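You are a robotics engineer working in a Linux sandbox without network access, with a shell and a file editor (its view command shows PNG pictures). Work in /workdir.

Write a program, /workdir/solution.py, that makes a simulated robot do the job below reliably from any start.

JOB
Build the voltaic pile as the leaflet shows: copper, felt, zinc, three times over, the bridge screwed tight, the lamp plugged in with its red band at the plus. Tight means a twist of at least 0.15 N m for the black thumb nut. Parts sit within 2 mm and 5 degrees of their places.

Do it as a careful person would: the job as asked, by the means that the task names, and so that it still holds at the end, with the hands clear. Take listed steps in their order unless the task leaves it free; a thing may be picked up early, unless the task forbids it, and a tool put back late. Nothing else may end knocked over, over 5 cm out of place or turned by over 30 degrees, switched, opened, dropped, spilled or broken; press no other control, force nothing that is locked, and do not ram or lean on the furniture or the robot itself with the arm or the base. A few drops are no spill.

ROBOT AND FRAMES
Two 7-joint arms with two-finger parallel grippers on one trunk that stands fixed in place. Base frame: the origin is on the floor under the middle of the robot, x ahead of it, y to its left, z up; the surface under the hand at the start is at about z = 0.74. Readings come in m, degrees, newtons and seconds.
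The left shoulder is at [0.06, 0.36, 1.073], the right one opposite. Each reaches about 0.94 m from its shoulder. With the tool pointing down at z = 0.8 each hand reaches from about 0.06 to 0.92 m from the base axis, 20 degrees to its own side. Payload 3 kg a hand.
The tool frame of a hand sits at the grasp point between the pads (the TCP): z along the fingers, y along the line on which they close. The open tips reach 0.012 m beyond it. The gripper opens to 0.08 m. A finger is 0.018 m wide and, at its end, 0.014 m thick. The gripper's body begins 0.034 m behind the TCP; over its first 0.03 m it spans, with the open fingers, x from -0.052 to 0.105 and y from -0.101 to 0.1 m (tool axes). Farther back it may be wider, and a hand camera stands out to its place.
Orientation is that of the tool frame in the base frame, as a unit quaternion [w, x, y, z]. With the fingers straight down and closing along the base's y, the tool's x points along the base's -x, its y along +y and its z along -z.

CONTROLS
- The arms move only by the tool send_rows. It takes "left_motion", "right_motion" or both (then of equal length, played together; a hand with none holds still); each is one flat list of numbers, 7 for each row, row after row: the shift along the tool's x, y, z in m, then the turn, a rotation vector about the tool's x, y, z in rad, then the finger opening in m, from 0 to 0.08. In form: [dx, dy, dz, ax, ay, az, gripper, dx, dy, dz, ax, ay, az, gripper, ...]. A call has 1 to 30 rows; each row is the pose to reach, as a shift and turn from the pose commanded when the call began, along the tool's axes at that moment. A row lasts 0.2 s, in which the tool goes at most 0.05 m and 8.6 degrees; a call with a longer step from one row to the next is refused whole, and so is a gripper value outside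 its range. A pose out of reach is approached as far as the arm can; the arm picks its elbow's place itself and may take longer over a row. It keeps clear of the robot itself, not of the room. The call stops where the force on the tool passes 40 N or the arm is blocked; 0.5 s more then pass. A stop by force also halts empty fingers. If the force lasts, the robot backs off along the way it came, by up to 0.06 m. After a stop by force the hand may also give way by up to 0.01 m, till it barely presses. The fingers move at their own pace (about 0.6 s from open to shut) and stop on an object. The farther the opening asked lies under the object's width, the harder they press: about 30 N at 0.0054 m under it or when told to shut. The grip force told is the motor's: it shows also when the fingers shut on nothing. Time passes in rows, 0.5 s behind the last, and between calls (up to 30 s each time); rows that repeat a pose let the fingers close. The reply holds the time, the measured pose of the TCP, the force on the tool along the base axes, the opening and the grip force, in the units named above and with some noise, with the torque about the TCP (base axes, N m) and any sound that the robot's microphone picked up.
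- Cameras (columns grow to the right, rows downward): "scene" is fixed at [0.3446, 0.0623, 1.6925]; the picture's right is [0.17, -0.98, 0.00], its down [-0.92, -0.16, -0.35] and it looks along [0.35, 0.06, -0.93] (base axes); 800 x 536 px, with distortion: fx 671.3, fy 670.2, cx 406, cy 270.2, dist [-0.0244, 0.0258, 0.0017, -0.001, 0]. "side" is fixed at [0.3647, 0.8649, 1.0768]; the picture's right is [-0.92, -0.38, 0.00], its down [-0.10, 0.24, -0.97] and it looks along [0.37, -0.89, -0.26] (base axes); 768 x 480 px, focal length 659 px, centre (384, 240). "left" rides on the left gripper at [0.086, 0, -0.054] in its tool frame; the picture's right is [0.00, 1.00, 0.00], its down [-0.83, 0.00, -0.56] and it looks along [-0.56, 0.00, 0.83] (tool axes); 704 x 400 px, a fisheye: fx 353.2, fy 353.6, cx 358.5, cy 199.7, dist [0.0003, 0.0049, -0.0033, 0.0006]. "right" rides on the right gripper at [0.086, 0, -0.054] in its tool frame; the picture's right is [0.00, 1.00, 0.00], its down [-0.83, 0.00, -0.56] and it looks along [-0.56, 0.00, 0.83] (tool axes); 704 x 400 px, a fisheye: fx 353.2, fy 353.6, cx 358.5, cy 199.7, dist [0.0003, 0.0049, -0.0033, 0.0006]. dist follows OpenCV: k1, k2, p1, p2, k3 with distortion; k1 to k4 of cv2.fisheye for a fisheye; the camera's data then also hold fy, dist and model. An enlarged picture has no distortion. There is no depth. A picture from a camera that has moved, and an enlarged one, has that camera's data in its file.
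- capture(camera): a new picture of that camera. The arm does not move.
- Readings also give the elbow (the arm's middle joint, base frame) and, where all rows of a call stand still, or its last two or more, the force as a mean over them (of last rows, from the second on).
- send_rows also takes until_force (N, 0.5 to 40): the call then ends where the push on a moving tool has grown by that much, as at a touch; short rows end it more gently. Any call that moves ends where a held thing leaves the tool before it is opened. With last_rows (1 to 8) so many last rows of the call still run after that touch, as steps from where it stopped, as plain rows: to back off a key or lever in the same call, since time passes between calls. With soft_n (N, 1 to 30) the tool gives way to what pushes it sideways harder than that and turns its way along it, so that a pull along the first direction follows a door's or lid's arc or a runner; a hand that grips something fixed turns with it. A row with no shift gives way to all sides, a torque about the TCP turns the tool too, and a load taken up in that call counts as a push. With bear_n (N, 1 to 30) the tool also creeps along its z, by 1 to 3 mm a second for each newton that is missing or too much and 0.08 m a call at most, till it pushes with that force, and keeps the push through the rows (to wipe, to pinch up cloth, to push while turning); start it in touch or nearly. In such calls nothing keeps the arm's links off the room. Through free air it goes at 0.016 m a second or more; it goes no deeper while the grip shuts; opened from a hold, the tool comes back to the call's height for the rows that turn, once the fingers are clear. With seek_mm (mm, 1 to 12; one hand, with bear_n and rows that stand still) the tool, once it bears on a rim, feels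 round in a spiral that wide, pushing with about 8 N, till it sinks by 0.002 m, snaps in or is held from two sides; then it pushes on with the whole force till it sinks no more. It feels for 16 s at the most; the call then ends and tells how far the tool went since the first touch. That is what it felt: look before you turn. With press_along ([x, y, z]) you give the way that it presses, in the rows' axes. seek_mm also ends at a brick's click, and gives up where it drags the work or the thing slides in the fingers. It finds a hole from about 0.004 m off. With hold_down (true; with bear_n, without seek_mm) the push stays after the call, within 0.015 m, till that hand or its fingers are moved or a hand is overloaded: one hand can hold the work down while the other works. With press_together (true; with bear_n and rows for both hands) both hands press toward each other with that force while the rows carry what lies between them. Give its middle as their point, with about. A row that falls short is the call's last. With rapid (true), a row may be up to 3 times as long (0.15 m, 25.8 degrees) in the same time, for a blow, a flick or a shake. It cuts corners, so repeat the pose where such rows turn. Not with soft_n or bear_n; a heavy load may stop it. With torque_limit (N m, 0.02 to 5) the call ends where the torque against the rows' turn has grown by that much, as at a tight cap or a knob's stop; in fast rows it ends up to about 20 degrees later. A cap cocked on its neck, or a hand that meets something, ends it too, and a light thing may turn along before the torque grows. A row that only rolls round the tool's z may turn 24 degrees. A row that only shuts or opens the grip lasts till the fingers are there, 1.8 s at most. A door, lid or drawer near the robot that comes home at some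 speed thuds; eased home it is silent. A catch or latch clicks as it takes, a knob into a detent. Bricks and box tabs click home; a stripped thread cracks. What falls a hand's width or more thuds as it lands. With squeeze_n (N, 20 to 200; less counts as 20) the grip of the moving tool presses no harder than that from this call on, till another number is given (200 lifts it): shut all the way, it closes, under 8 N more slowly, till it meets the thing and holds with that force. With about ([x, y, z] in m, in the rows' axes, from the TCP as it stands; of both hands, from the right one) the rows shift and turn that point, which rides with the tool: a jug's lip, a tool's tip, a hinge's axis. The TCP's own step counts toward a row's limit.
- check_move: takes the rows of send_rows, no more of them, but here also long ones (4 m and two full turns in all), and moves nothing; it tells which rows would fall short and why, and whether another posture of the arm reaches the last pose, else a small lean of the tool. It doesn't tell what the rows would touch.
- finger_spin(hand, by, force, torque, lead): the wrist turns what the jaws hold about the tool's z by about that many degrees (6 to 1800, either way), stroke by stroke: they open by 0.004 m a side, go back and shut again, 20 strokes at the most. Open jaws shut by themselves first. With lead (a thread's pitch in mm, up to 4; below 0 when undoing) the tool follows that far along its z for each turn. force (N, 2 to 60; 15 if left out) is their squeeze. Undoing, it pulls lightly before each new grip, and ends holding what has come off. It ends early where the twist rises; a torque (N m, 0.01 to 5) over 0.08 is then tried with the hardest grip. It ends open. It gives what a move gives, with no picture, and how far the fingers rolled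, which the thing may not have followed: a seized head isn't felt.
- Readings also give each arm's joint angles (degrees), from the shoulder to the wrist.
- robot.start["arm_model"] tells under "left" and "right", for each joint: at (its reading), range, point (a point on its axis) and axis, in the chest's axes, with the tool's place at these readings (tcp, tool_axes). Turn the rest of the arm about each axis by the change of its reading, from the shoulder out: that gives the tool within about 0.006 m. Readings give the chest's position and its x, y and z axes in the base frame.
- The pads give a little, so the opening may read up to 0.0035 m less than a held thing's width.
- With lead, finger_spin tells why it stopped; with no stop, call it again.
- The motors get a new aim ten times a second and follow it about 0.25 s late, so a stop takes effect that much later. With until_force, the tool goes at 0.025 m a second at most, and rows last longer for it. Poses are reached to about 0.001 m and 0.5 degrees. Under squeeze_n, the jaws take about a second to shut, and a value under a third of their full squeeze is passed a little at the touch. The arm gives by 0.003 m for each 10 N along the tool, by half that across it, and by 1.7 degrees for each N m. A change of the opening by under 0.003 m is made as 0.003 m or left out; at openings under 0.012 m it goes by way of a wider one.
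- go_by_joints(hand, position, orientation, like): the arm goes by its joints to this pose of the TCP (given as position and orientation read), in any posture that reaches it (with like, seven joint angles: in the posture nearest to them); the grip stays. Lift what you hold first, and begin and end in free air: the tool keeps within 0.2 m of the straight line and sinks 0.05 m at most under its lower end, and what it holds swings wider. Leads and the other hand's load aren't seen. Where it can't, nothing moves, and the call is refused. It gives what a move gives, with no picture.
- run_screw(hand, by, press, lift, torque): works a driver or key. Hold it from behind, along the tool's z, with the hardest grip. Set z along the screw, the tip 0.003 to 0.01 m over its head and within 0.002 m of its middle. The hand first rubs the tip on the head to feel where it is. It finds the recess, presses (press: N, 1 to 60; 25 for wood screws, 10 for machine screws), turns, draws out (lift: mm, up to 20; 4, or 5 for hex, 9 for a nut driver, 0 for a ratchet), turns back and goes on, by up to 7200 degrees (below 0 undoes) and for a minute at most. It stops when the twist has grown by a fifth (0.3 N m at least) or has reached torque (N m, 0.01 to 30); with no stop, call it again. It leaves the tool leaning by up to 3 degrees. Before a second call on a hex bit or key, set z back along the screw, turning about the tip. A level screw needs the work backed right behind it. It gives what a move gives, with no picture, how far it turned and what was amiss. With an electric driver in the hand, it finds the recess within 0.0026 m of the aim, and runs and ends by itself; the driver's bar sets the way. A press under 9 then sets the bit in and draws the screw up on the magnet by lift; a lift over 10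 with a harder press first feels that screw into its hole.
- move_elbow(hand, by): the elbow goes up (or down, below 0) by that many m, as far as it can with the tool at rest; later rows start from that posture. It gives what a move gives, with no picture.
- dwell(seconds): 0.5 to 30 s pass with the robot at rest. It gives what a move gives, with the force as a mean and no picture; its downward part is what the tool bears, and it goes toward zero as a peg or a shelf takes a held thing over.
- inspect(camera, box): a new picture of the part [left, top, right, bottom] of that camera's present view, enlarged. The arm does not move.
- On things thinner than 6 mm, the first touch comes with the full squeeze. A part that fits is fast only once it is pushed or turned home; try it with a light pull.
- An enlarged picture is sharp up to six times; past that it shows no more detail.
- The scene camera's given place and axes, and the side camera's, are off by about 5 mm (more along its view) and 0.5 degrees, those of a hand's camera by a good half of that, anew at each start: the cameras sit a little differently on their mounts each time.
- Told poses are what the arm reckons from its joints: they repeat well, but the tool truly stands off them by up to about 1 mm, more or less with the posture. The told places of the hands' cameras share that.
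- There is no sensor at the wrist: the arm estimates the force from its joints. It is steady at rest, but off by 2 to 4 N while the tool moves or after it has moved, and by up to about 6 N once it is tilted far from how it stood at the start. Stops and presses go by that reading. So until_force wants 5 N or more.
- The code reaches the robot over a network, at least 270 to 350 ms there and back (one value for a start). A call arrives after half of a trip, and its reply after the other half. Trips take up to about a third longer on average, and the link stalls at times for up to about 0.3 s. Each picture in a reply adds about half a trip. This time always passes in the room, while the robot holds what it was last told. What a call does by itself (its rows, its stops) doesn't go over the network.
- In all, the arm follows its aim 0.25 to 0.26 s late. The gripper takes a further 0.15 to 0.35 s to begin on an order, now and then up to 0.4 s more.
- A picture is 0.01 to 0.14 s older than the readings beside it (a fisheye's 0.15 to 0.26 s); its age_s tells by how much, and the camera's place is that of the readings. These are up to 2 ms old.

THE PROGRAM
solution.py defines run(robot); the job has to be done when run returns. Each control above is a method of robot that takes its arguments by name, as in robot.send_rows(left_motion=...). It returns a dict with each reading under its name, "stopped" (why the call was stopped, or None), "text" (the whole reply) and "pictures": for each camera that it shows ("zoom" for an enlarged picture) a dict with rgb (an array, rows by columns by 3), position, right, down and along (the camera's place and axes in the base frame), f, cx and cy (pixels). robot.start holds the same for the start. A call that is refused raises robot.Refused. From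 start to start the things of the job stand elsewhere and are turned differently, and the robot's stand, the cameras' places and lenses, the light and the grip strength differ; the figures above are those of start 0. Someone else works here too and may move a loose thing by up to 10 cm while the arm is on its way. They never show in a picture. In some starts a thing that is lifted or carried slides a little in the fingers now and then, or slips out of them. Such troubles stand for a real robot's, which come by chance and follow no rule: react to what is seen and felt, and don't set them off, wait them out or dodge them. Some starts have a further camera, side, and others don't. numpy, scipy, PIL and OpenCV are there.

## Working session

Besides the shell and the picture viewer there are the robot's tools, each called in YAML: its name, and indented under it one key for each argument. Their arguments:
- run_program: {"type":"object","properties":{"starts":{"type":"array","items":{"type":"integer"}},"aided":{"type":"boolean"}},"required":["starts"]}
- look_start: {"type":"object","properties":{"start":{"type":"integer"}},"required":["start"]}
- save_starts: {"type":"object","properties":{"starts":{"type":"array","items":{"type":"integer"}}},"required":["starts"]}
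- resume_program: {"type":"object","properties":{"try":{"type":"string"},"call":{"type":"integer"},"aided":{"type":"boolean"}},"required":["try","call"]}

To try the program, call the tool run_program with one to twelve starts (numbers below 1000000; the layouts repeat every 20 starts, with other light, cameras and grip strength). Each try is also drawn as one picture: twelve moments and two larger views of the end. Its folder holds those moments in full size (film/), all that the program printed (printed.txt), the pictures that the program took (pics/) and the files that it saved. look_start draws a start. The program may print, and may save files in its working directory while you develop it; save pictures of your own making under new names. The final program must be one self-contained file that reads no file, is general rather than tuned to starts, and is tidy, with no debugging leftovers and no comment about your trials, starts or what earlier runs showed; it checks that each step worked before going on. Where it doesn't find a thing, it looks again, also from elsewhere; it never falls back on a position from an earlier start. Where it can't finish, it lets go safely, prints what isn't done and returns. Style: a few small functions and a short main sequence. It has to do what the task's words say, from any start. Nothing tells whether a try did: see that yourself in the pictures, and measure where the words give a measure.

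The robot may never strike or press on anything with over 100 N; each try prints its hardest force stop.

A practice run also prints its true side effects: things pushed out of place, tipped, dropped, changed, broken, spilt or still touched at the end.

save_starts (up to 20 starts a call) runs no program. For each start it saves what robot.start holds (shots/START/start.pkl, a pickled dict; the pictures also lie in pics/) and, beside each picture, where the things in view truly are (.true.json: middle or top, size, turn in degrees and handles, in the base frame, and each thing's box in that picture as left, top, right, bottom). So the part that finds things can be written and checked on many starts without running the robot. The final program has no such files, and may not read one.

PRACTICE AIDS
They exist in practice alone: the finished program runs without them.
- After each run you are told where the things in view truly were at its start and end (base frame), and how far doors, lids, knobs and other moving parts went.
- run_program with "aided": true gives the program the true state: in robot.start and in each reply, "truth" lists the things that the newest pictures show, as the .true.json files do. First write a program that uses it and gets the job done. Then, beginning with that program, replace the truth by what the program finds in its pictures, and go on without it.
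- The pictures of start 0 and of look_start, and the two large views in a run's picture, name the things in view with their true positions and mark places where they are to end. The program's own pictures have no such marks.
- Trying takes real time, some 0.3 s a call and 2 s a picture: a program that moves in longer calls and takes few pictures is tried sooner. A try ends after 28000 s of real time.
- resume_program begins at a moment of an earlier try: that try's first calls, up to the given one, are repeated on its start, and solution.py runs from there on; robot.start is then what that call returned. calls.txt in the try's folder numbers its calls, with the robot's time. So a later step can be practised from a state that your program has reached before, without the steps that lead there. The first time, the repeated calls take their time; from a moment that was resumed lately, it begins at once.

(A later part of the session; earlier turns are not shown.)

resume_program:
  try: "019_start0"
  call: 273
  aided: true

```text
start 0: the program ran to its end; ended at 1068 s after 32 calls; force stops 1, the hardest at 40 N; side effects: none; picture: runs/020_start0/film.png
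truly, at the start (base frame, m): pile stand middle [0.664, 0.131, 0.78], turned 117.0 degrees; copper disc middle [0.812, 0.395, 0.759], turned -87.0 degrees; felt disc middle [0.669, 0.388, 0.76], turned -87.0 degrees; zinc disc middle [0.663, -0.072, 0.759], turned -90.0 degrees; copper disc middle [0.672, 0.312, 0.759], turned -87.0 degrees; felt disc middle [0.807, -0.072, 0.76], turned -90.0 degrees; zinc disc middle [0.744, 0.316, 0.759], turned -87.0 degrees; copper disc middle [0.735, -0.072, 0.759], turned -90.0 degrees; felt disc middle [0.816, 0.319, 0.76], turned -87.0 degrees; zinc disc middle [0.74, 0.392, 0.759], turned -87.0 degrees; brass bridge middle [0.785, -0.14, 0.759], turned 0.0 degrees; black thumb nut middle [0.778, -0.191, 0.755], turned 160.0 degrees; black thumb nut middle [0.695, -0.187, 0.755], turned -34.0 degrees; lamp plug middle [0.599, -0.166, 0.75], turned 176.0 degrees; fittings board middle [0.735, -0.125, 0.753], turned -90.0 degrees; disc board middle [0.742, 0.354, 0.75], turned -87.0 degrees
truly, at the end (base frame, m): pile stand middle [0.659, 0.129, 0.78], turned 115.0 degrees; copper disc middle [0.686, 0.073, 0.794], turned -88.0 degrees; felt disc middle [0.685, 0.073, 0.785], turned -89.0 degrees; zinc disc middle [0.686, 0.073, 0.777], turned -92.0 degrees; copper disc middle [0.686, 0.073, 0.78], turned -89.0 degrees; felt disc middle [0.685, 0.073, 0.772], turned -92.0 degrees; zinc disc middle [0.685, 0.073, 0.79], turned -87.0 degrees; copper disc middle [0.685, 0.073, 0.767], turned -92.0 degrees; felt disc middle [0.685, 0.073, 0.799], turned -89.0 degrees; zinc disc middle [0.686, 0.073, 0.804], turned -88.0 degrees; brass bridge middle [0.67, 0.106, 0.809], turned 116.0 degrees; black thumb nut middle [0.654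, 0.14, 0.818], turned -119.0 degrees; black thumb nut middle [0.686, 0.072, 0.817], turned -111.0 degrees; lamp plug middle [0.626, 0.199, 0.776], turned 115.0 degrees; orange t-shirt middle [0.689, 0.697, 0.771], its own corners (two of the hem, then the upper outer ends) [[0.721, 0.708, 0.749], [0.695, 0.715, 0.741], [0.631, 0.783, 0.741], [0.716, 0.597, 0.742]], the middle of its top edge [0.645, 0.68, 0.742], 21% lying open
-1.93 -6.08  0.44]
[ -2.34   4.28 -13.39  -4.54  -4.24   0.35]
in10 r [626.1 198.6 788.2] F [0.2, 0.0, 3.1] T [-0.03, 0.22, 0.18] o 35.4 29.6 stopped in row 4 (right hand): the force on the tool changed by as much as was asked; the commanded pose now lies on the row's line, as far along as the tool got
    ["stopped in row 4 (right hand): the force on the tool changed by as much as was asked; the commanded pose now lies on the row's line, as far along as the tool got"]
[ -1.64   3.78 -11.99  -3.68  -3.29   0.5 ]
  moved in hand 0.08227848101265822 [ 5.54  0.02 -1.48 -0.18 13.93  0.01]
[ -2.35   5.19 -12.22   8.95   2.6    0.77]
in16 r [626.5 197.4 784.2] F [0.2, -2.9, 2.5] T [-0.03, 0.17, 0.2] o 35.4 29.9 stopped in row 6 (right hand): the force on the tool changed by as much as was asked; the commanded pose now lies on the row's line, as far along as the tool got
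    ["stopped in row 6 (right hand): the force on the tool changed by as much as was asked; the commanded pose now lies on the row's line, as far along as the tool got"]
[-2.75  6.39 -8.22  6.12  1.53  0.74]
  moved in hand 0.13291139240506328 [ 4.35 -2.01 -2.67  0.9  -4.26 -0.03]
[ -6.8   10.79 -11.06   1.89   0.48   0.7 ]
in25 r [625.6 199.3 782.7] F [-3.5, -5.3, 2.6] T [0.24, 0.13, -0.14] o 35.4 29.8 stopped in row 8 (right hand): the force on the tool changed by as much as was asked; the commanded pose now lies on the row's line, as far along as the tool got
    ["stopped in row 8 (right hand): the force on the tool changed by as much as was asked; the commanded pose now lies on the row's line, as far along as the tool got"]
[-5.9   8.89 -9.56  0.68  0.3   0.28]
  moved in hand 0.17088607594936708 [ -1.84  -0.24  -0.88  -1.03 -10.76  -0.38]
[ -6.37   9.14 -12.58  -8.55  -5.3   -0.34]
in32 r [625.3 201.3 782.5] F [-3.9, -7.8, 4.5] T [0.35, 0.36, 0.1] o 35.4 29.6 stopped in row 10 (right hand): the force on the tool passed its limit at 40 N (the readings are from after the stop); the commanded pose is now the measured one
    ['stops so far: 1, the hardest at 40 N', 'stopped in row 10 (right hand): the force on the tool passed its limit at 40 N (the readings are from after the stop); the commanded pose is now the measured one']
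[ -6.07   7.14 -12.38  -4.3   -2.83  -0.18]
  moved in hand 0.13291139240506328 [-12.91   2.62   5.38   0.06 -25.23   0.56]
[ -1.84   3.98  -6.83 -27.07 -13.69  -0.34]
plug [626.63 199.56 764.49] yaw 114.92 tilt [-0.19 -1.22] q 0.77
[ 0.31  0.51  4.91  1.2  -0.2  -0.32]
```

```bash
cd /workdir/dev; sed 's/stopped in row.*/STOP/' ../runs/020*/printed.txt | cut -c1-200 | head -20; python3 tools.py 020 '' 5 330
```

```text
plug [ 666.95 -144.21  764.87] yaw -91.12 tilt [0.14 1.29] q 0.75
shut r [ 667.  -143.7  784.1] F [0.6, -0.8, 0.1] T [0.24, 0.39, -0.03] o 35.4 30.1 
  moved in hand 0.8417721518987342 [0.04 0.15 0.12 0.06 1.66 0.04]
over r [627.1 198.3 823.3] F [0.3, -0.8, -0.6] T [0.23, 0.12, 0.06] o 35.4 30.1 
[42.1, 69.1, 5.2, 44.7, -4.6, 66.8, -69.9] [-0.2   0.32  0.55  0.11 -0.3  -0.12]
  moved in hand 0.7911392405063291 [-0.6  -0.74 -0.22 -0.09  0.06 -0.02]
stand [659.59 128.5  759.55] yaw 115.25 tilt [ 0.02 -0.02] q 0.87
[ 0.4  -0.41  0.01  0.02  0.19 -0.09]
[-0.5  -0.21  0.11  0.12  0.13 -0.09]
in6 r [626.8 198.1 789.6] F [0.5, -0.3, 2.1] T [0.06, 0.23, -0.03] o 35.4 30.1 STOP
    ["STOP
[ -0.5   -0.41 -10.89   0.12   0.13  -0.09]
  moved in hand 0.0949367088607595 [ 3.22  0.96 -2.21 -1.93 -6.08  0.44]
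[ -2.34   4.28 -13.39  -4.54  -4.24   0.35]
in10 r [626.1 198.6 788.2] F [0.2, 0.0, 3.1] T [-0.03, 0.22, 0.18] o 35.4 29.6 STOP
    ["STOP
[ -1.64   3.78 -11.99  -3.68  -3.29   0.5 ]
  moved in hand 0.08227848101265822 [ 5.54  0.02 -1.48 -0.18 13.93  0.01]
[ -2.35   5.19 -12.22   8.95   2.6    0.77]
in16 r [626.5 197.4 784.2] F [0.2, -2.9, 2.5] T [-0.03, 0.17, 0.2] o 35.4 29.9 STOP
```

View /workdir/v/a.png

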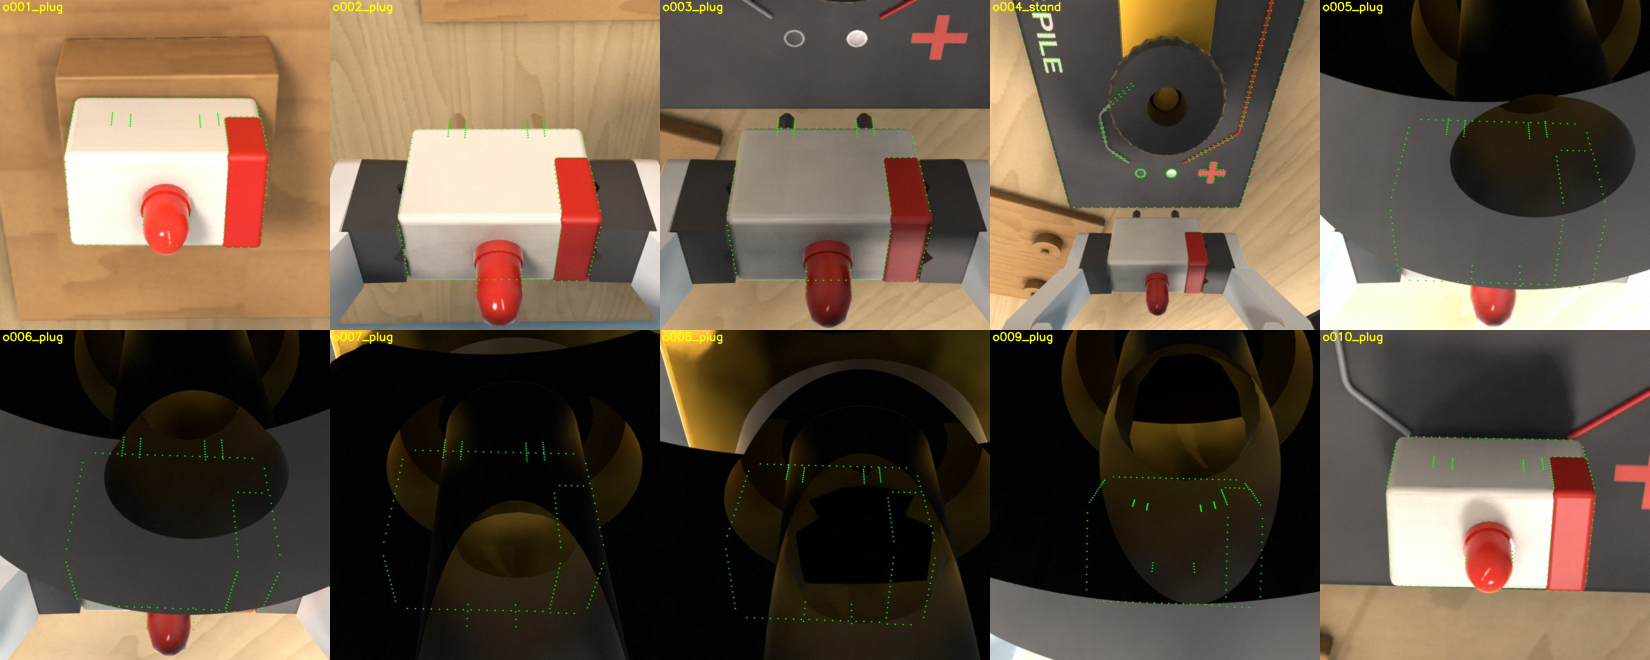

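```bash
cd /workdir; ls; ls dev; wc -l dev/*.py; cat dev/mk.sh; cat dev/p1_geometry.py dev/p2_models.py
```

```text
dev
pics
runs
shots
solution.py
start0
v
ba1.pkl
ba1.py
ba2.py
ba3.py
bat.py
cal.pkl
e1.py
e2.py
e3.py
ev1.py
fixR.pkl
lib0.py
mk.sh
p1_geometry.py
p2_models.py
p3_vision.py
p4_arm.py
prog.py
px.py
t.py
t2.py
tools.py
vis0.py
x1.py
x2.py
x3.py
xlib.py
   53 dev/ba1.py
   37 dev/ba2.py
   28 dev/ba3.py
   25 dev/bat.py
   20 dev/e1.py
   25 dev/e2.py
   27 dev/e3.py
   24 dev/ev1.py
   46 dev/lib0.py
   76 dev/p1_geometry.py
  162 dev/p2_models.py
  179 dev/p3_vision.py
   98 dev/p4_arm.py
  515 dev/prog.py
   18 dev/px.py
   48 dev/t.py
   43 dev/t2.py
   41 dev/tools.py
   69 dev/vis0.py
   23 dev/x1.py
   30 dev/x2.py
   17 dev/x3.py
   65 dev/xlib.py
 1669 total
#!/bin/bash
cd /workdir/dev; cat p[1-9]_*.py > prog.py
if [ -n "$1" ]; then cat prog.py "$@" > ../solution.py; fi
"""Builds the voltaic pile: nine discs, the bridge, two thumb nuts and the lamp plug.

Everything is found with the hand cameras, by fitting small models of the parts to the pictures.
Poses are 4 x 4 matrices in metres; the models are written in millimetres.
"""
from dataclasses import dataclass, field
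from itertools import product

import cv2
import numpy as np
from scipy.ndimage import maximum_filter
from scipy.optimize import least_squares
from scipy.spatial.transform import Rotation

MM = 0.001
inv = np.linalg.inv


# ---------------------------------------------------------------- poses

def pose(position=(0, 0, 0), rotation=np.eye(3)):
    T = np.eye(4)
    T[:3, :3], T[:3, 3] = rotation, position
    return T


def shift(x=0, y=0, z=0):
    """A shift in millimetres."""
    return pose(np.array([x, y, z]) * MM)


def turn(axis, degrees):
    return pose(rotation=Rotation.from_euler(axis, degrees, degrees=True).as_matrix())


def nudge(T, steps, axes=np.eye(3)):
    """T shifted (mm) and turned (degrees) about its own origin; steps holds six numbers or rows of six."""
    steps = np.asarray(steps, float)
    out = np.tile(T, steps.shape[:-1] + (1, 1))
    out[..., :3, 3] += steps[..., :3] @ axes.T * MM
    out[..., :3, :3] = Rotation.from_rotvec(steps[..., 3:] @ axes.T, degrees=True).as_matrix() @ T[:3, :3]
    return out


def difference(A, B):
    """The nudge that takes pose A to pose B."""
    return np.r_[(B[:3, 3] - A[:3, 3]) / MM, Rotation.from_matrix(B[:3, :3] @ A[:3, :3].T).as_rotvec(degrees=True)]


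def carry(T, points):
    """Points moved by a pose, or by each of a stack of poses."""
    return points @ np.swapaxes(T[..., :3, :3], -1, -2) + T[..., None, :3, 3]


def unit(v):
    return v / (np.linalg.norm(v, axis=-1, keepdims=True) + 1e-12)


def angle(a, b):
    return np.degrees(np.arccos(np.clip(np.dot(a, b), -1, 1)))


def apart(A, B):
    """The level distance between two poses."""
    return np.hypot(*(A[:2, 3] - B[:2, 3]))


def heading(T):
    """The turn about the vertical, told by the pose's y axis."""
    return np.degrees(np.arctan2(-T[0, 1], T[1, 1]))


def level(T):
    return pose(T[:3, 3]) @ turn("z", heading(T))


# ---------------------------------------------------------------- models of the things
# An edge row: point, tangent, a normal that must face the camera, one that must face away,
# the colour by which the inside differs (zero: any), and an outward offset for rounded edges.
# A paint row: point, normal, area and colour class.

ANY, LIGHTER, REDDER = np.zeros(3), np.ones(3) / 1.7, np.array([0.8, -0.4, -0.4])
DARK, PALE, BLUE, COPPER, BRASS, RED = range(6)
X, Y, Z = np.eye(3)
FACES = (X, -X, Y, -Y, Z, -Z)

POST_X, STUD_X, SOCKET_X = -62, 12, 78   # along the stand, whose origin is the middle of its top
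PLATE_TOP, POST_TOP = 4.5, 59
STAND_TOP, BOARD_TOP, PEG_TOP, HOLDER_TOP = 20, 8, 16.5, 25.5   # over the table
PIN = 14


def line(a, b, colour=ANY, radius=0, front=ANY, back=ANY, gap=1.5):
    a, b = np.array(a, float), np.array(b, float)
    n = max(2, int(np.linalg.norm(b - a) / gap))
    points = a + (b - a) * (np.arange(n)[:, None] + 0.5) / n
    return np.hstack([points * MM, np.tile([*unit(b - a), *front, *back, *colour, radius * MM], (n, 1))])


def rod(a, b, radius, colour=ANY, gap=1.5):
    return np.vstack([line(a, b, colour, radius, gap=gap), line(b, a, colour, radius, gap=gap)])


def ring(centre, radius, colour=ANY, n=32, side=None, round_by=0):
    """A level circle; side may limit it to its "near" or "far" half."""
    a = np.arange(n) * 2 * np.pi / n
    out = np.column_stack([np.cos(a), np.sin(a), 0 * a])
    return np.hstack([(centre + radius * out) * MM, np.cross(Z, out), out * (side == "near"), out * (side == "far"),
                      np.tile([*colour, round_by * MM], (n, 1))])


def rectangle(x, y, z, colour=ANY, gap=2, far_side=False):
    corners = np.array([(-x, -y, z), (x, -y, z), (x, y, z), (-x, y, z), (-x, -y, z)])
    return np.vstack([line(a, b, colour, back=np.cross(unit(b - a), Z) * far_side, gap=gap)
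                      for a, b in zip(corners, corners[1:])])


def outline(middle, half, corner):
    """The edges of a box with rounded corners, each one visible where it is part of the outline."""
    edges = []
    for front, back in product(FACES, FACES):
        if np.cross(front, back).any():
            centre = middle + (front + back) * np.subtract(half, corner)
            reach = np.cross(front, back) * np.subtract(half, 1.5)
            edges.append(line(centre - reach, centre + reach, ANY, corner, front, back))
    return np.vstack(edges)


def wire(corners, colour):
    points = np.array([(x, y, 0.6) for x, y in corners])
    return np.vstack([rod(a + 3 * unit(b - a), b - 3 * unit(b - a), 0.7, colour, 2.5)
                      for a, b in zip(points, points[1:])])


def patch(centre, u, v, colour, gap=4.0, weight=1):
    """A painted rectangle with the half sides u and v; it faces along u x v."""
    nu, nv = (max(1, round(2 * np.linalg.norm(side) / gap)) for side in (u, v))
    normal = np.cross(u, v)
    return np.array([[*(centre + ((2 * i + 1) / nu - 1) * u + ((2 * j + 1) / nv - 1) * v) * MM, *unit(normal),
                      weight * 4 * np.linalg.norm(normal) / (nu * nv), colour]
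                     for i in range(nu) for j in range(nv)])


def round_patch(centre, inner, outer, colour, weight=1):
    rows = patch(np.array(centre, float), outer * X, outer * Y, colour, outer / 5, weight)
    radius = np.linalg.norm(rows[:, :3] / MM - centre, axis=1)
    return rows[(radius > inner) & (radius < outer)]


@dataclass
class Model:
    edges: np.ndarray
    paint: np.ndarray
    half: tuple                 # half the size of its body, mm
    seed: tuple                 # the colour class to look for, and half the width of that spot
    levels: tuple               # heights over the table at which its origin may rest
    symmetry: int = 360         # it is the same after a turn by so many degrees
    rests: tuple = (np.eye(4),)
    middle: np.ndarray = field(default_factory=lambda: np.zeros(3))


def disc_model(colour, thickness):
    rim = (thickness - 0.5) * Z
    edges = np.vstack([ring(rim, 21.5, n=64, side="far", round_by=0.45),
                       ring(0.5 * Z, 21.5, n=64, side="near", round_by=0.45),
                       ring(thickness * Z, 21.5, n=16, side="near"), ring(rim, 22, n=16, side="near"),
                       ring(thickness * Z, 4.53)])
    return Model(edges, round_patch(thickness * Z, 5, 22, colour), (22, 22, thickness / 2), (colour, 21),
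                 (PEG_TOP, 0, BOARD_TOP, STAND_TOP), 1, middle=thickness / 2 * Z)


def nut_model():
    edges = np.vstack([ring(14 * Z, 12, n=48), ring(14 * Z, 4.35, -LIGHTER, 40), ring(4.4 * Z, 12.5, n=24, side="near")])
    paint = np.vstack([round_patch(14 * Z, 0, 12, DARK)] + [
        patch(12 * out + 9 * Z, 4.7 * np.cross(Z, out), 4.5 * Z, DARK)
        for out in (turn("z", a)[:3, 0] for a in range(0, 360, 45))])
    return Model(edges, paint, (12.5, 12.5, 7), (DARK, 13), (BOARD_TOP, 0, STAND_TOP), 1, middle=7 * Z)


def bridge_model():
    edges = np.vstack([outline(2 * Z, (51, 11, 2), 0.5), rectangle(50.8, 10.8, 3.8, gap=4),
                       ring((-37, 0, 4), 4.7), ring((37, 0, 4), 4.7)])
    paint = patch(4 * Z, 51 * X, 11 * Y, BRASS)
    paint = paint[np.hypot(abs(paint[:, 0]) - 37 * MM, paint[:, 1]) > 5 * MM]
    return Model(edges, paint, (51, 11, 2), (BRASS, 25), (PEG_TOP, 0, BOARD_TOP, STAND_TOP), 180, middle=2 * Z)


def plug_model():
    """The origin lies between the roots of the pins, z points to the lamp and y to the red band."""
    def banded(rows):
        return (rows[:, 1] > 10.9 * MM) & (rows[:, 2] > 8.3 * MM)

    half, middle = np.array([10.45, 18, 11]), 11 * Z
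    body, band = outline(middle, half, 1.15), outline(middle, half, 0.4)
    edges = [body[~banded(body)], band[banded(band)], rod(24.5 * Z, 29 * Z, 4, REDDER, 1),
             line((-9, 10.9, 22), (9, 10.9, 22), REDDER, front=Z), line((9, 18, 8.3), (-9, 18, 8.3), REDDER, front=Y)]
    for s in (1, -1):
        edges += [rod((0, 9.5 * s, -6), (0, 9.5 * s, -12), 2, gap=0.7),
                  line(*[(10.45 * s, 10.9, 21), (10.45 * s, 10.9, 9.5)][::s], REDDER, front=s * X, gap=1),
                  line(*[(10.45 * s, 11.5, 8.3), (10.45 * s, 17, 8.3)][::s], REDDER, front=s * X, gap=1)]
    paint = np.vstack([patch(middle + face * half, np.roll(face, 1) * half, np.cross(face, np.roll(face, 1)) * half,
                             PALE, 3.5) for face in FACES])
    paint[banded(paint), 6:] = paint[banded(paint), 6:] * [2, 0] + [0, RED]
    lamp = [patch(28 * Z + 3 * out, 3 * np.cross(Z, out), 4 * Z, RED, weight=2) for out in FACES[:4]]
    lying = [shift(-11 * s, 0, 10.45) @ turn("y", 90 * s) for s in (1, -1)]
    return Model(np.vstack(edges), np.vstack([paint, *lamp]), tuple(half), (RED, 6),
                 (0, BOARD_TOP, STAND_TOP), 360, tuple(lying), middle)


def stand_model():
    edges = [wire([(-61.1, 18.3), (-55.6, 45), (50, 45), (70.2, 15.7)], REDDER),
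             wire([(21.9, -9), (40.1, -30), (60, -28), (70.4, -15.6)], LIGHTER),
             rectangle(109.65, 59.7, -2.5, -LIGHTER, 6, far_side=True),
             rod((POST_X, 0, 25), (POST_X, 0, 52), 4, gap=2)]
    edges += [ring((SOCKET_X, y, 0), 3.17, LIGHTER, 16) for y in (-9.5, 9.5)]
    edges += [rod((77.65, 34.5, 0) + 3 * arm, (77.65, 34.5, 0) + 8 * arm, 2, REDDER) for arm in (X, Y, -X, -Y)]
    edges += [rod((x, -45.5, 0), (x, -51.5, 0), 0.85, LIGHTER) for x in (-36.4, -28.5, -16.7, -2.6, 4.8, 7.8, 14.4)]
    edges += [rod((a, y, 0), (b, y, 0), 0.7, LIGHTER) for a, b, y in (
        (-35, -31.5, -51.5), (-31.5, -25.5, -45), (9, 12.5, -51.5), (15.5, 19.5, -51.5), (15.5, 19.5, -45))]
    top = patch(0 * Z, 110 * X, 60 * Y, DARK, 10)
    paint = [top[np.hypot(top[:, 0] - POST_X * MM, top[:, 1]) > 18 * MM],
             patch(np.array([78, 34.5, 0]), 2 * X, 8 * Y, RED, weight=10),
             patch(np.array([78, 34.5, 0]), 8 * X, 2 * Y, RED, weight=10),
             round_patch((POST_X, 0, PLATE_TOP), 5, 17, BRASS, 2)]
    return Model(np.vstack(edges), np.vstack(paint), (110, 60, 10), (DARK, 70), (STAND_TOP,), middle=-10 * Z)


def holder_model():
    """The wooden block that takes the plug's pins; the origin is the middle of its top."""
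    edges = np.vstack([rectangle(14.9, 21.9, 0)] + [ring((0, y, 0), 3.27, -LIGHTER) for y in (-9.5, 9.5)])
    return Model(edges, None, (15, 22, 9), None, (HOLDER_TOP,), 180, middle=-9 * Z)


MODELS = {"copper": disc_model(COPPER, 4), "felt": disc_model(BLUE, 6), "zinc": disc_model(PALE, 4),
          "bridge": bridge_model(), "nut": nut_model(), "plug": plug_model(),
          "stand": stand_model(), "holder": holder_model()}
```

```bash
cd /workdir; cat dev/p3_vision.py dev/p4_arm.py
```

```text
# ---------------------------------------------------------------- seeing

def tones(rgb):
    """Lightness, redness and yellowness."""
    q = np.log(np.maximum(rgb, 0) + 6)
    return q.mean(-1), q[..., 0] - q[..., 1], (q[..., 0] + q[..., 1]) / 2 - q[..., 2]


def ramp(value, low, high):
    return np.clip((value - low) / (high - low), 0, 1)


class View:
    """A picture of a hand camera. fix corrects the camera's told pose; wood is the table's tint in it."""

    def __init__(self, picture, fix, wood=None):
        axes = np.column_stack([picture["right"], picture["down"], picture["along"]])
        self.told = pose(picture["position"], Rotation.from_matrix(axes).as_matrix())
        self.pose = self.told @ fix
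        self.focal = np.array([picture["f"], picture.get("fy", picture["f"])])
        self.centre = np.array([picture["cx"], picture["cy"]]) - 0.25
        self.fisheye = [*picture["dist"][::-1], 1] if picture.get("model") == "fisheye" else None
        self.image = cv2.GaussianBlur(picture["rgb"].astype(np.float32), (0, 0), 0.7)
        self.size = np.array(self.image.shape[1::-1])
        light, red, yellow = tones(self.image)
        self.wood = wood or (np.median(red[:230, 100:-100]), np.median(yellow[:230, 100:-100]))
        red, yellow = red - self.wood[0], yellow - self.wood[1]
        wooden = (abs(red - 0.05) < 0.12) & (abs(yellow - 0.08) < 0.17)
        light = light - np.median(light[wooden] if wooden.any() else light)
        grey = ramp(yellow, -0.1, -0.2) * ramp(yellow, -0.7, -0.55) * ramp(red, 0.05, -0.05)
        glare = ramp(self.image[..., 0], 235, 250) * ramp(light, 0.1, 0.2) * ramp(yellow, -0.12, -0.02)
        brass, scarlet = ramp(yellow - red, 0.25, 0.45), ramp(red - yellow, 0.1, 0.3) * ramp(red, 0.1, 0.25)
        copper = np.maximum(ramp(red + yellow, 0.38, 0.5), glare) * (1 - brass) * (1 - scarlet)
        self.colours = np.stack([grey * ramp(light, -0.15, -0.35), grey * ramp(light, -0.7, -0.5),
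                                 ramp(yellow, -0.55, -0.7), copper, np.maximum(brass, 0.6 * glare), scarlet])

    def project(self, points):
        c = (points - self.pose[:3, 3]) @ self.pose[:3, :3]
        if self.fisheye is None:
            scale = 1 / np.maximum(c[..., 2], MM)
        else:
            r = np.hypot(c[..., 0], c[..., 1]) + 1e-12
            theta = np.arctan2(r, c[..., 2])
            scale = theta * np.polyval(self.fisheye, theta ** 2) / r
        return c[..., :2] * scale[..., None] * self.focal + self.centre

    def inside(self, pixels, margin=3):
        return ((pixels > margin) & (pixels < self.size - 1 - margin)).all(-1)

    def colour_at(self, colour, points):
        """How much the points look like that colour class, from 0 to 1; 0.4 out of view."""
        pixels = self.project(points)
        col, row = np.moveaxis(np.clip(pixels + 0.5, 0, self.size - 1).astype(int), -1, 0)
        return np.where(self.inside(pixels, 0), self.colours[colour, row, col], 0.4)


def paint_match(view, model, poses):
    """For each pose: the area that has the model's colours less the area that hasn't, and the share that has."""
    points = carry(poses, model.paint[:, :3])
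    to_eye = view.pose[:3, 3] - points
    facing = np.sum(model.paint[:, 3:6] @ np.swapaxes(poses[..., :3, :3], -1, -2) * to_eye, -1)
    area = model.paint[:, 6] * np.maximum(facing, 0) / np.linalg.norm(to_eye, axis=-1) ** 3
    right = np.sum(area * view.colour_at(model.paint[:, 7].astype(int), points), -1)
    return 2 * right - area.sum(-1), right / (area.sum(-1) + 1e-9)


def edge_points(view, edges, T):
    """Where the edges lie as the camera sees them, their outward directions, and which are visible."""
    R = T[:3, :3].T
    points = carry(T, edges[:, :3])
    to_eye = unit(view.pose[:3, 3] - points)
    outward = unit(np.cross(edges[:, 3:6] @ R, to_eye))
    visible = (np.sum(edges[:, 6:9] @ R * to_eye, 1) >= 0) & (np.sum(edges[:, 9:12] @ R * to_eye, 1) <= 0)
    return points + outward * edges[:, 15:], outward, visible


def seek_edges(view, edges, T, reach):
    """Looks across each edge, reach mm to both sides. Gives for the edges that it finds: their rows,
    the pixels found, the normals and the pixels per mm; and how many edges were in view."""
    points, outward, visible = edge_points(view, edges, T)
    pixels = view.project(points)
    visible &= view.inside(pixels)
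    tangent = unit(view.project(points + edges[:, 3:6] @ T[:3, :3].T * MM) - pixels)
    normal = tangent[:, ::-1] * [1, -1]
    scale = np.sum(normal * (view.project(points + outward * MM) - pixels), 1)
    normal, scale = normal * np.sign(scale)[:, None], np.abs(scale) + 1e-9
    n = int(np.clip(2 * reach * np.median(scale), 3, 120)) + 3
    across = np.arange(-n, n + 1) / 2
    strip = (pixels[:, None] + across[:, None] * normal[:, None]).astype(np.float32)
    profile = sum(cv2.remap(view.image, strip + np.float32(side * tangent[:, None]), None, cv2.INTER_CUBIC,
                            borderMode=cv2.BORDER_REPLICATE) for side in (-1.5, 0, 1.5)) / 3
    slope, colour, across = (profile[:, :-4] - profile[:, 4:]) / 2, edges[:, 12:15], across[3:-3]
    strength = np.where(colour.any(1)[:, None], np.einsum("nsc,nc->ns", slope, colour), np.linalg.norm(slope, axis=2))
    before, here, after = strength[:, :-2], strength[:, 1:-1], strength[:, 2:]
    peaks = np.where((here >= before) & (here > after) & (here > 3), here * np.exp(-(across / across[-1]) ** 2), 0)
    found = visible & peaks.any(1)
    best = peaks.argmax(1)[found]
    a, b, c = before[found, best], here[found, best], after[found, best]
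    offset = across[best] + (a - c) / (a - 2 * b + c) / 4
    return edges[found], pixels[found] + offset[:, None] * normal[found], normal[found], scale[found], visible.sum()


def fit(view, model, start, spread, reaches=(3, 2, 1, 0.6), axes=np.eye(3)):
    """Fits the model's edges to the picture. spread tells how far start may be off (mm and degrees, along axes).
    Gives the pose and the share of the edges in view that fit."""
    x, prior = np.zeros(6), 1 / np.square(spread)
    for reach in reaches:
        rows, pixels, normal, scale, in_view = seek_edges(view, model.edges, nudge(start, x, axes), reach)
        if len(rows) < 12:
            return start, 0.0

        def misses(step):
            seen = view.project(edge_points(view, rows, nudge(start, step, axes))[0])
            return np.sum((seen - pixels) * normal, 1) / scale

        noise = 0.1 + 0.3 / scale
        miss = misses(x)
        J = np.column_stack([(misses(x + 0.01 * e) - miss) / 0.01 for e in np.eye(6)])
        for _ in range(5):
            weight = 40 / len(rows) / noise ** 2 / (1 + (miss / np.maximum(noise, reach / 4)) ** 2)
            step = -np.linalg.solve(J.T * weight @ J + np.diag(prior), J.T @ (weight * miss) + prior * x)
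            x, miss = x + step, miss + J @ step
    return nudge(start, x, axes), np.sum(abs(miss) < 0.2 + 0.4 / scale) / max(in_view, len(model.edges) / 8)


def seeds(view, model, table, around, radius):
    """Spots of the model's colour and size, as points at the height of its top."""
    colour, size = model.seed
    gap = max(2, size / 10)
    span = np.arange(-radius - 3 * size * MM, radius + 3 * size * MM, gap * MM)
    grid = np.stack(np.broadcast_arrays(around[0] + span[:, None], around[1] + span,
                                        table + (model.levels[0] + model.middle[2] + model.half[2]) * MM), -1)
    plane = view.colour_at(colour, grid).astype(np.float32)
    spot = cv2.GaussianBlur(plane, (0, 0), 0.5 * size / gap) - cv2.GaussianBlur(plane, (0, 0), 1.3 * size / gap)
    peaks = (spot == maximum_filter(spot, int(2 * size / gap))) & (spot > 0.12)
    peaks &= view.inside(view.project(grid)) & (np.linalg.norm(grid[..., :2] - around[:2], axis=-1) < radius)
    return grid[peaks][np.argsort(-spot[peaks])[:8]]


def paint_fit(view, model, start, spread):
    """Moves the pose in shrinking random steps till the model covers its colours best."""
    random = np.random.default_rng(0)
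    for scale in 0.75 ** np.arange(8):
        poses = nudge(start, np.vstack([np.zeros(6), random.normal(size=(80, 6)) * spread * scale]))
        start = poses[paint_match(view, model, poses)[0].argmax()]
    return start


def guesses(view, model, seed, table):
    """The likeliest poses of a thing at a seed, one for each way and height at which it may rest."""
    size, eye = max(model.half), view.pose[:3, 3]
    offsets = np.linspace(-1, 1, 7) * (18 if model.seed[0] == RED else size / 4)
    yaws = range(0, model.symmetry, 12)
    found = []
    for height, rest in product(model.levels, model.rests):
        lift = (height - model.levels[0]) * MM
        x, y, _ = seed + (seed - eye) * lift / (seed - eye)[2]
        steps = [(dx, dy, 0, 0, 0, yaw) for dx, dy, yaw in product(offsets, offsets, yaws)]
        poses = nudge(pose((x, y, table + height * MM)), steps) @ rest
        best = poses[paint_match(view, model, poses)[0].argmax()]
        found.append(paint_fit(view, model, best, np.array([1, 1, 0, 0, 0, 0]) * size / 8 + [0, 0, 0, 0, 0, 4]))
    return found


def detect(view, kind, table, around, radius):
    """The things of a kind in the picture, within radius of a point: a list of (pose, quality), the best first."""
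    model, found = MODELS[kind], []
    for seed in seeds(view, model, table, around, radius):
        for guess in guesses(view, model, seed, table):
            if paint_match(view, model, guess)[1] > 0.5:
                T, share = fit(view, model, guess, (5, 5, 4, 2, 2, 5) if kind != "plug" else (5, 5, 4, 12, 12, 8))
                found.append((T, share * paint_match(view, model, T)[1]))
    kept = []
    for T, quality in sorted(found, key=lambda item: -item[1]):
        if quality > 0.2 and all(apart(T, other) > 2 * min(model.half[:2]) * MM for other, _ in kept):
            kept.append((T, quality))
    return kept


# ---------------------------------------------------------------- one arm and its camera

def hand_pose(position, yaw, lean=0):
    """The tool pointing down. At yaw 0 its camera is on the robot's side; lean lifts the camera's side."""
    return pose(position) @ turn("z", yaw) @ turn("y", 180 + lean)


class Arm:
    def __init__(self, robot, side):
        self.robot, self.side, self.sign = robot, side, 1 if side == "left" else -1
        self.shoulder = np.array([0.06, 0.36 * self.sign, 1.073])
        self.jaws, self.fix, self.wood = 80, np.eye(4), None
        self.note(robot.start)
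        self.lens = View(robot.start["pictures"][side], self.fix)
        self.mount = inv(self.pose) @ self.lens.told

    def note(self, reply):
        w, x, y, z = reply[self.side + "_orientation"]
        self.pose = pose(reply[self.side + "_position"], Rotation.from_quat([x, y, z, w]).as_matrix())
        self.opening = reply[self.side + "_opening"] / MM
        self.force = np.array(reply[self.side + "_ft_force"])
        self.reply = reply

    def twist(self, T):
        """How far the wrist is turned from the middle of its range, and the yaw counted from that middle."""
        ahead = T[:2, 3] - self.shoulder[:2]
        middle = np.degrees(np.arctan2(ahead[1], ahead[0])) - 45 * self.sign
        twist = (heading(T) - middle + 180) % 360 - 180
        return twist, middle + twist

    def send(self, poses, start, **options):
        """Plays the poses as rows; tells why the call was stopped, if it was."""
        steps = inv(start) @ np.array(poses)
        rows = np.column_stack([steps[:, :3, 3], Rotation.from_matrix(steps[:, :3, :3]).as_rotvec(),
                                np.full(len(steps), self.jaws * MM)])
        self.note(self.robot.send_rows(**{self.side + "_motion": rows.ravel().tolist()}, **options))
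        return self.reply["stopped"]

    def move(self, goal, pace=40, **options):
        """Goes straight to the goal at pace mm a row, turning the way that the wrist allows."""
        start = self.pose
        if np.linalg.norm(difference(start, goal)[3:]) < 0.35:
            goal = pose(goal[:3, 3], start[:3, :3])
        spin = self.twist(goal)[1] - self.twist(start)[1]
        rest = difference(turn("z", spin) @ start, goal)[3:]
        travel = difference(start, goal)[:3]
        n = int(np.ceil(max(np.linalg.norm(travel) / pace, (abs(spin) + np.linalg.norm(rest)) / 8, 0.1)))
        poses = [nudge(nudge(start, [*travel * s, 0, 0, spin * s]), [0, 0, 0, *turn("z", spin * (s - 1))[:3, :3] @ rest * s])
                 for s in np.arange(n + 1) / n]
        poses += [poses[-1]] * 4
        batch = 18 if abs(spin) > 90 else 30
        for i in range(0, n, batch):
            if self.send(poses[i + 1:i + 1 + batch], poses[i], **options):
                return False
        return True

    def rise(self, height, pace=40, **options):
        return self.move(shift(z=height) @ self.pose, pace, **options)

    def grip(self, opening, **options):
        self.jaws = opening
        self.send([self.pose] * 2, self.pose, **options)

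    def look(self, point=None, radius=None):
        """The whole picture, or an enlarged one of what lies within radius mm of the point."""
        if point is None:
            return self.seen(self.robot.capture(camera=self.side)["pictures"][self.side])
        self.lens.pose = self.pose @ self.mount @ self.fix
        half = np.clip(self.lens.focal[0] * np.arctan2(radius * MM, np.linalg.norm(point - self.lens.pose[:3, 3])), 30, 199)
        middle = np.clip(self.lens.project(point), half, self.lens.size - half)
        box = [int(edge) for edge in (*middle - half, *middle + half)]
        return self.seen(self.robot.inspect(camera=self.side, box=box)["pictures"]["zoom"])

    def seen(self, picture):
        view = View(picture, self.fix, self.wood)
        return view


def calibrate(arm, views, stand):
    """Finds how the camera truly sits on the hand from views of the stand. Gives the stand's pose."""
    for spread in (5, 2, 1, 1):
        seen = []
        for view in views:
            view.pose = view.told @ arm.fix
            T, share = fit(view, MODELS["stand"], stand, np.full(6, spread), np.array([2, 1.4, 1, 0.6, 0.4, 0.3]) * (spread + 1))
            seen.append(inv(view.pose) @ T)

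        def misses(x):
            fix, place = nudge(np.eye(4), x[:6]), nudge(stand, [*x[6:9], 0, 0, x[9]])
            errors = [difference(place, view.told @ fix @ T) * [1, 1, 1, 2, 2, 2] for view, T in zip(views, seen)]
            return np.concatenate([*errors, x[:3] / 30, x[3:6] / 3])

        x = least_squares(misses, np.zeros(10), loss="soft_l1", f_scale=0.3).x
        print(spread, x.round(2), np.abs(misses(x)[:-6]).reshape(-1, 6).max(1).round(2))
        arm.fix, stand = nudge(np.eye(4), x[:6]), nudge(stand, [*x[6:9], 0, 0, x[9]])
    return stand
```

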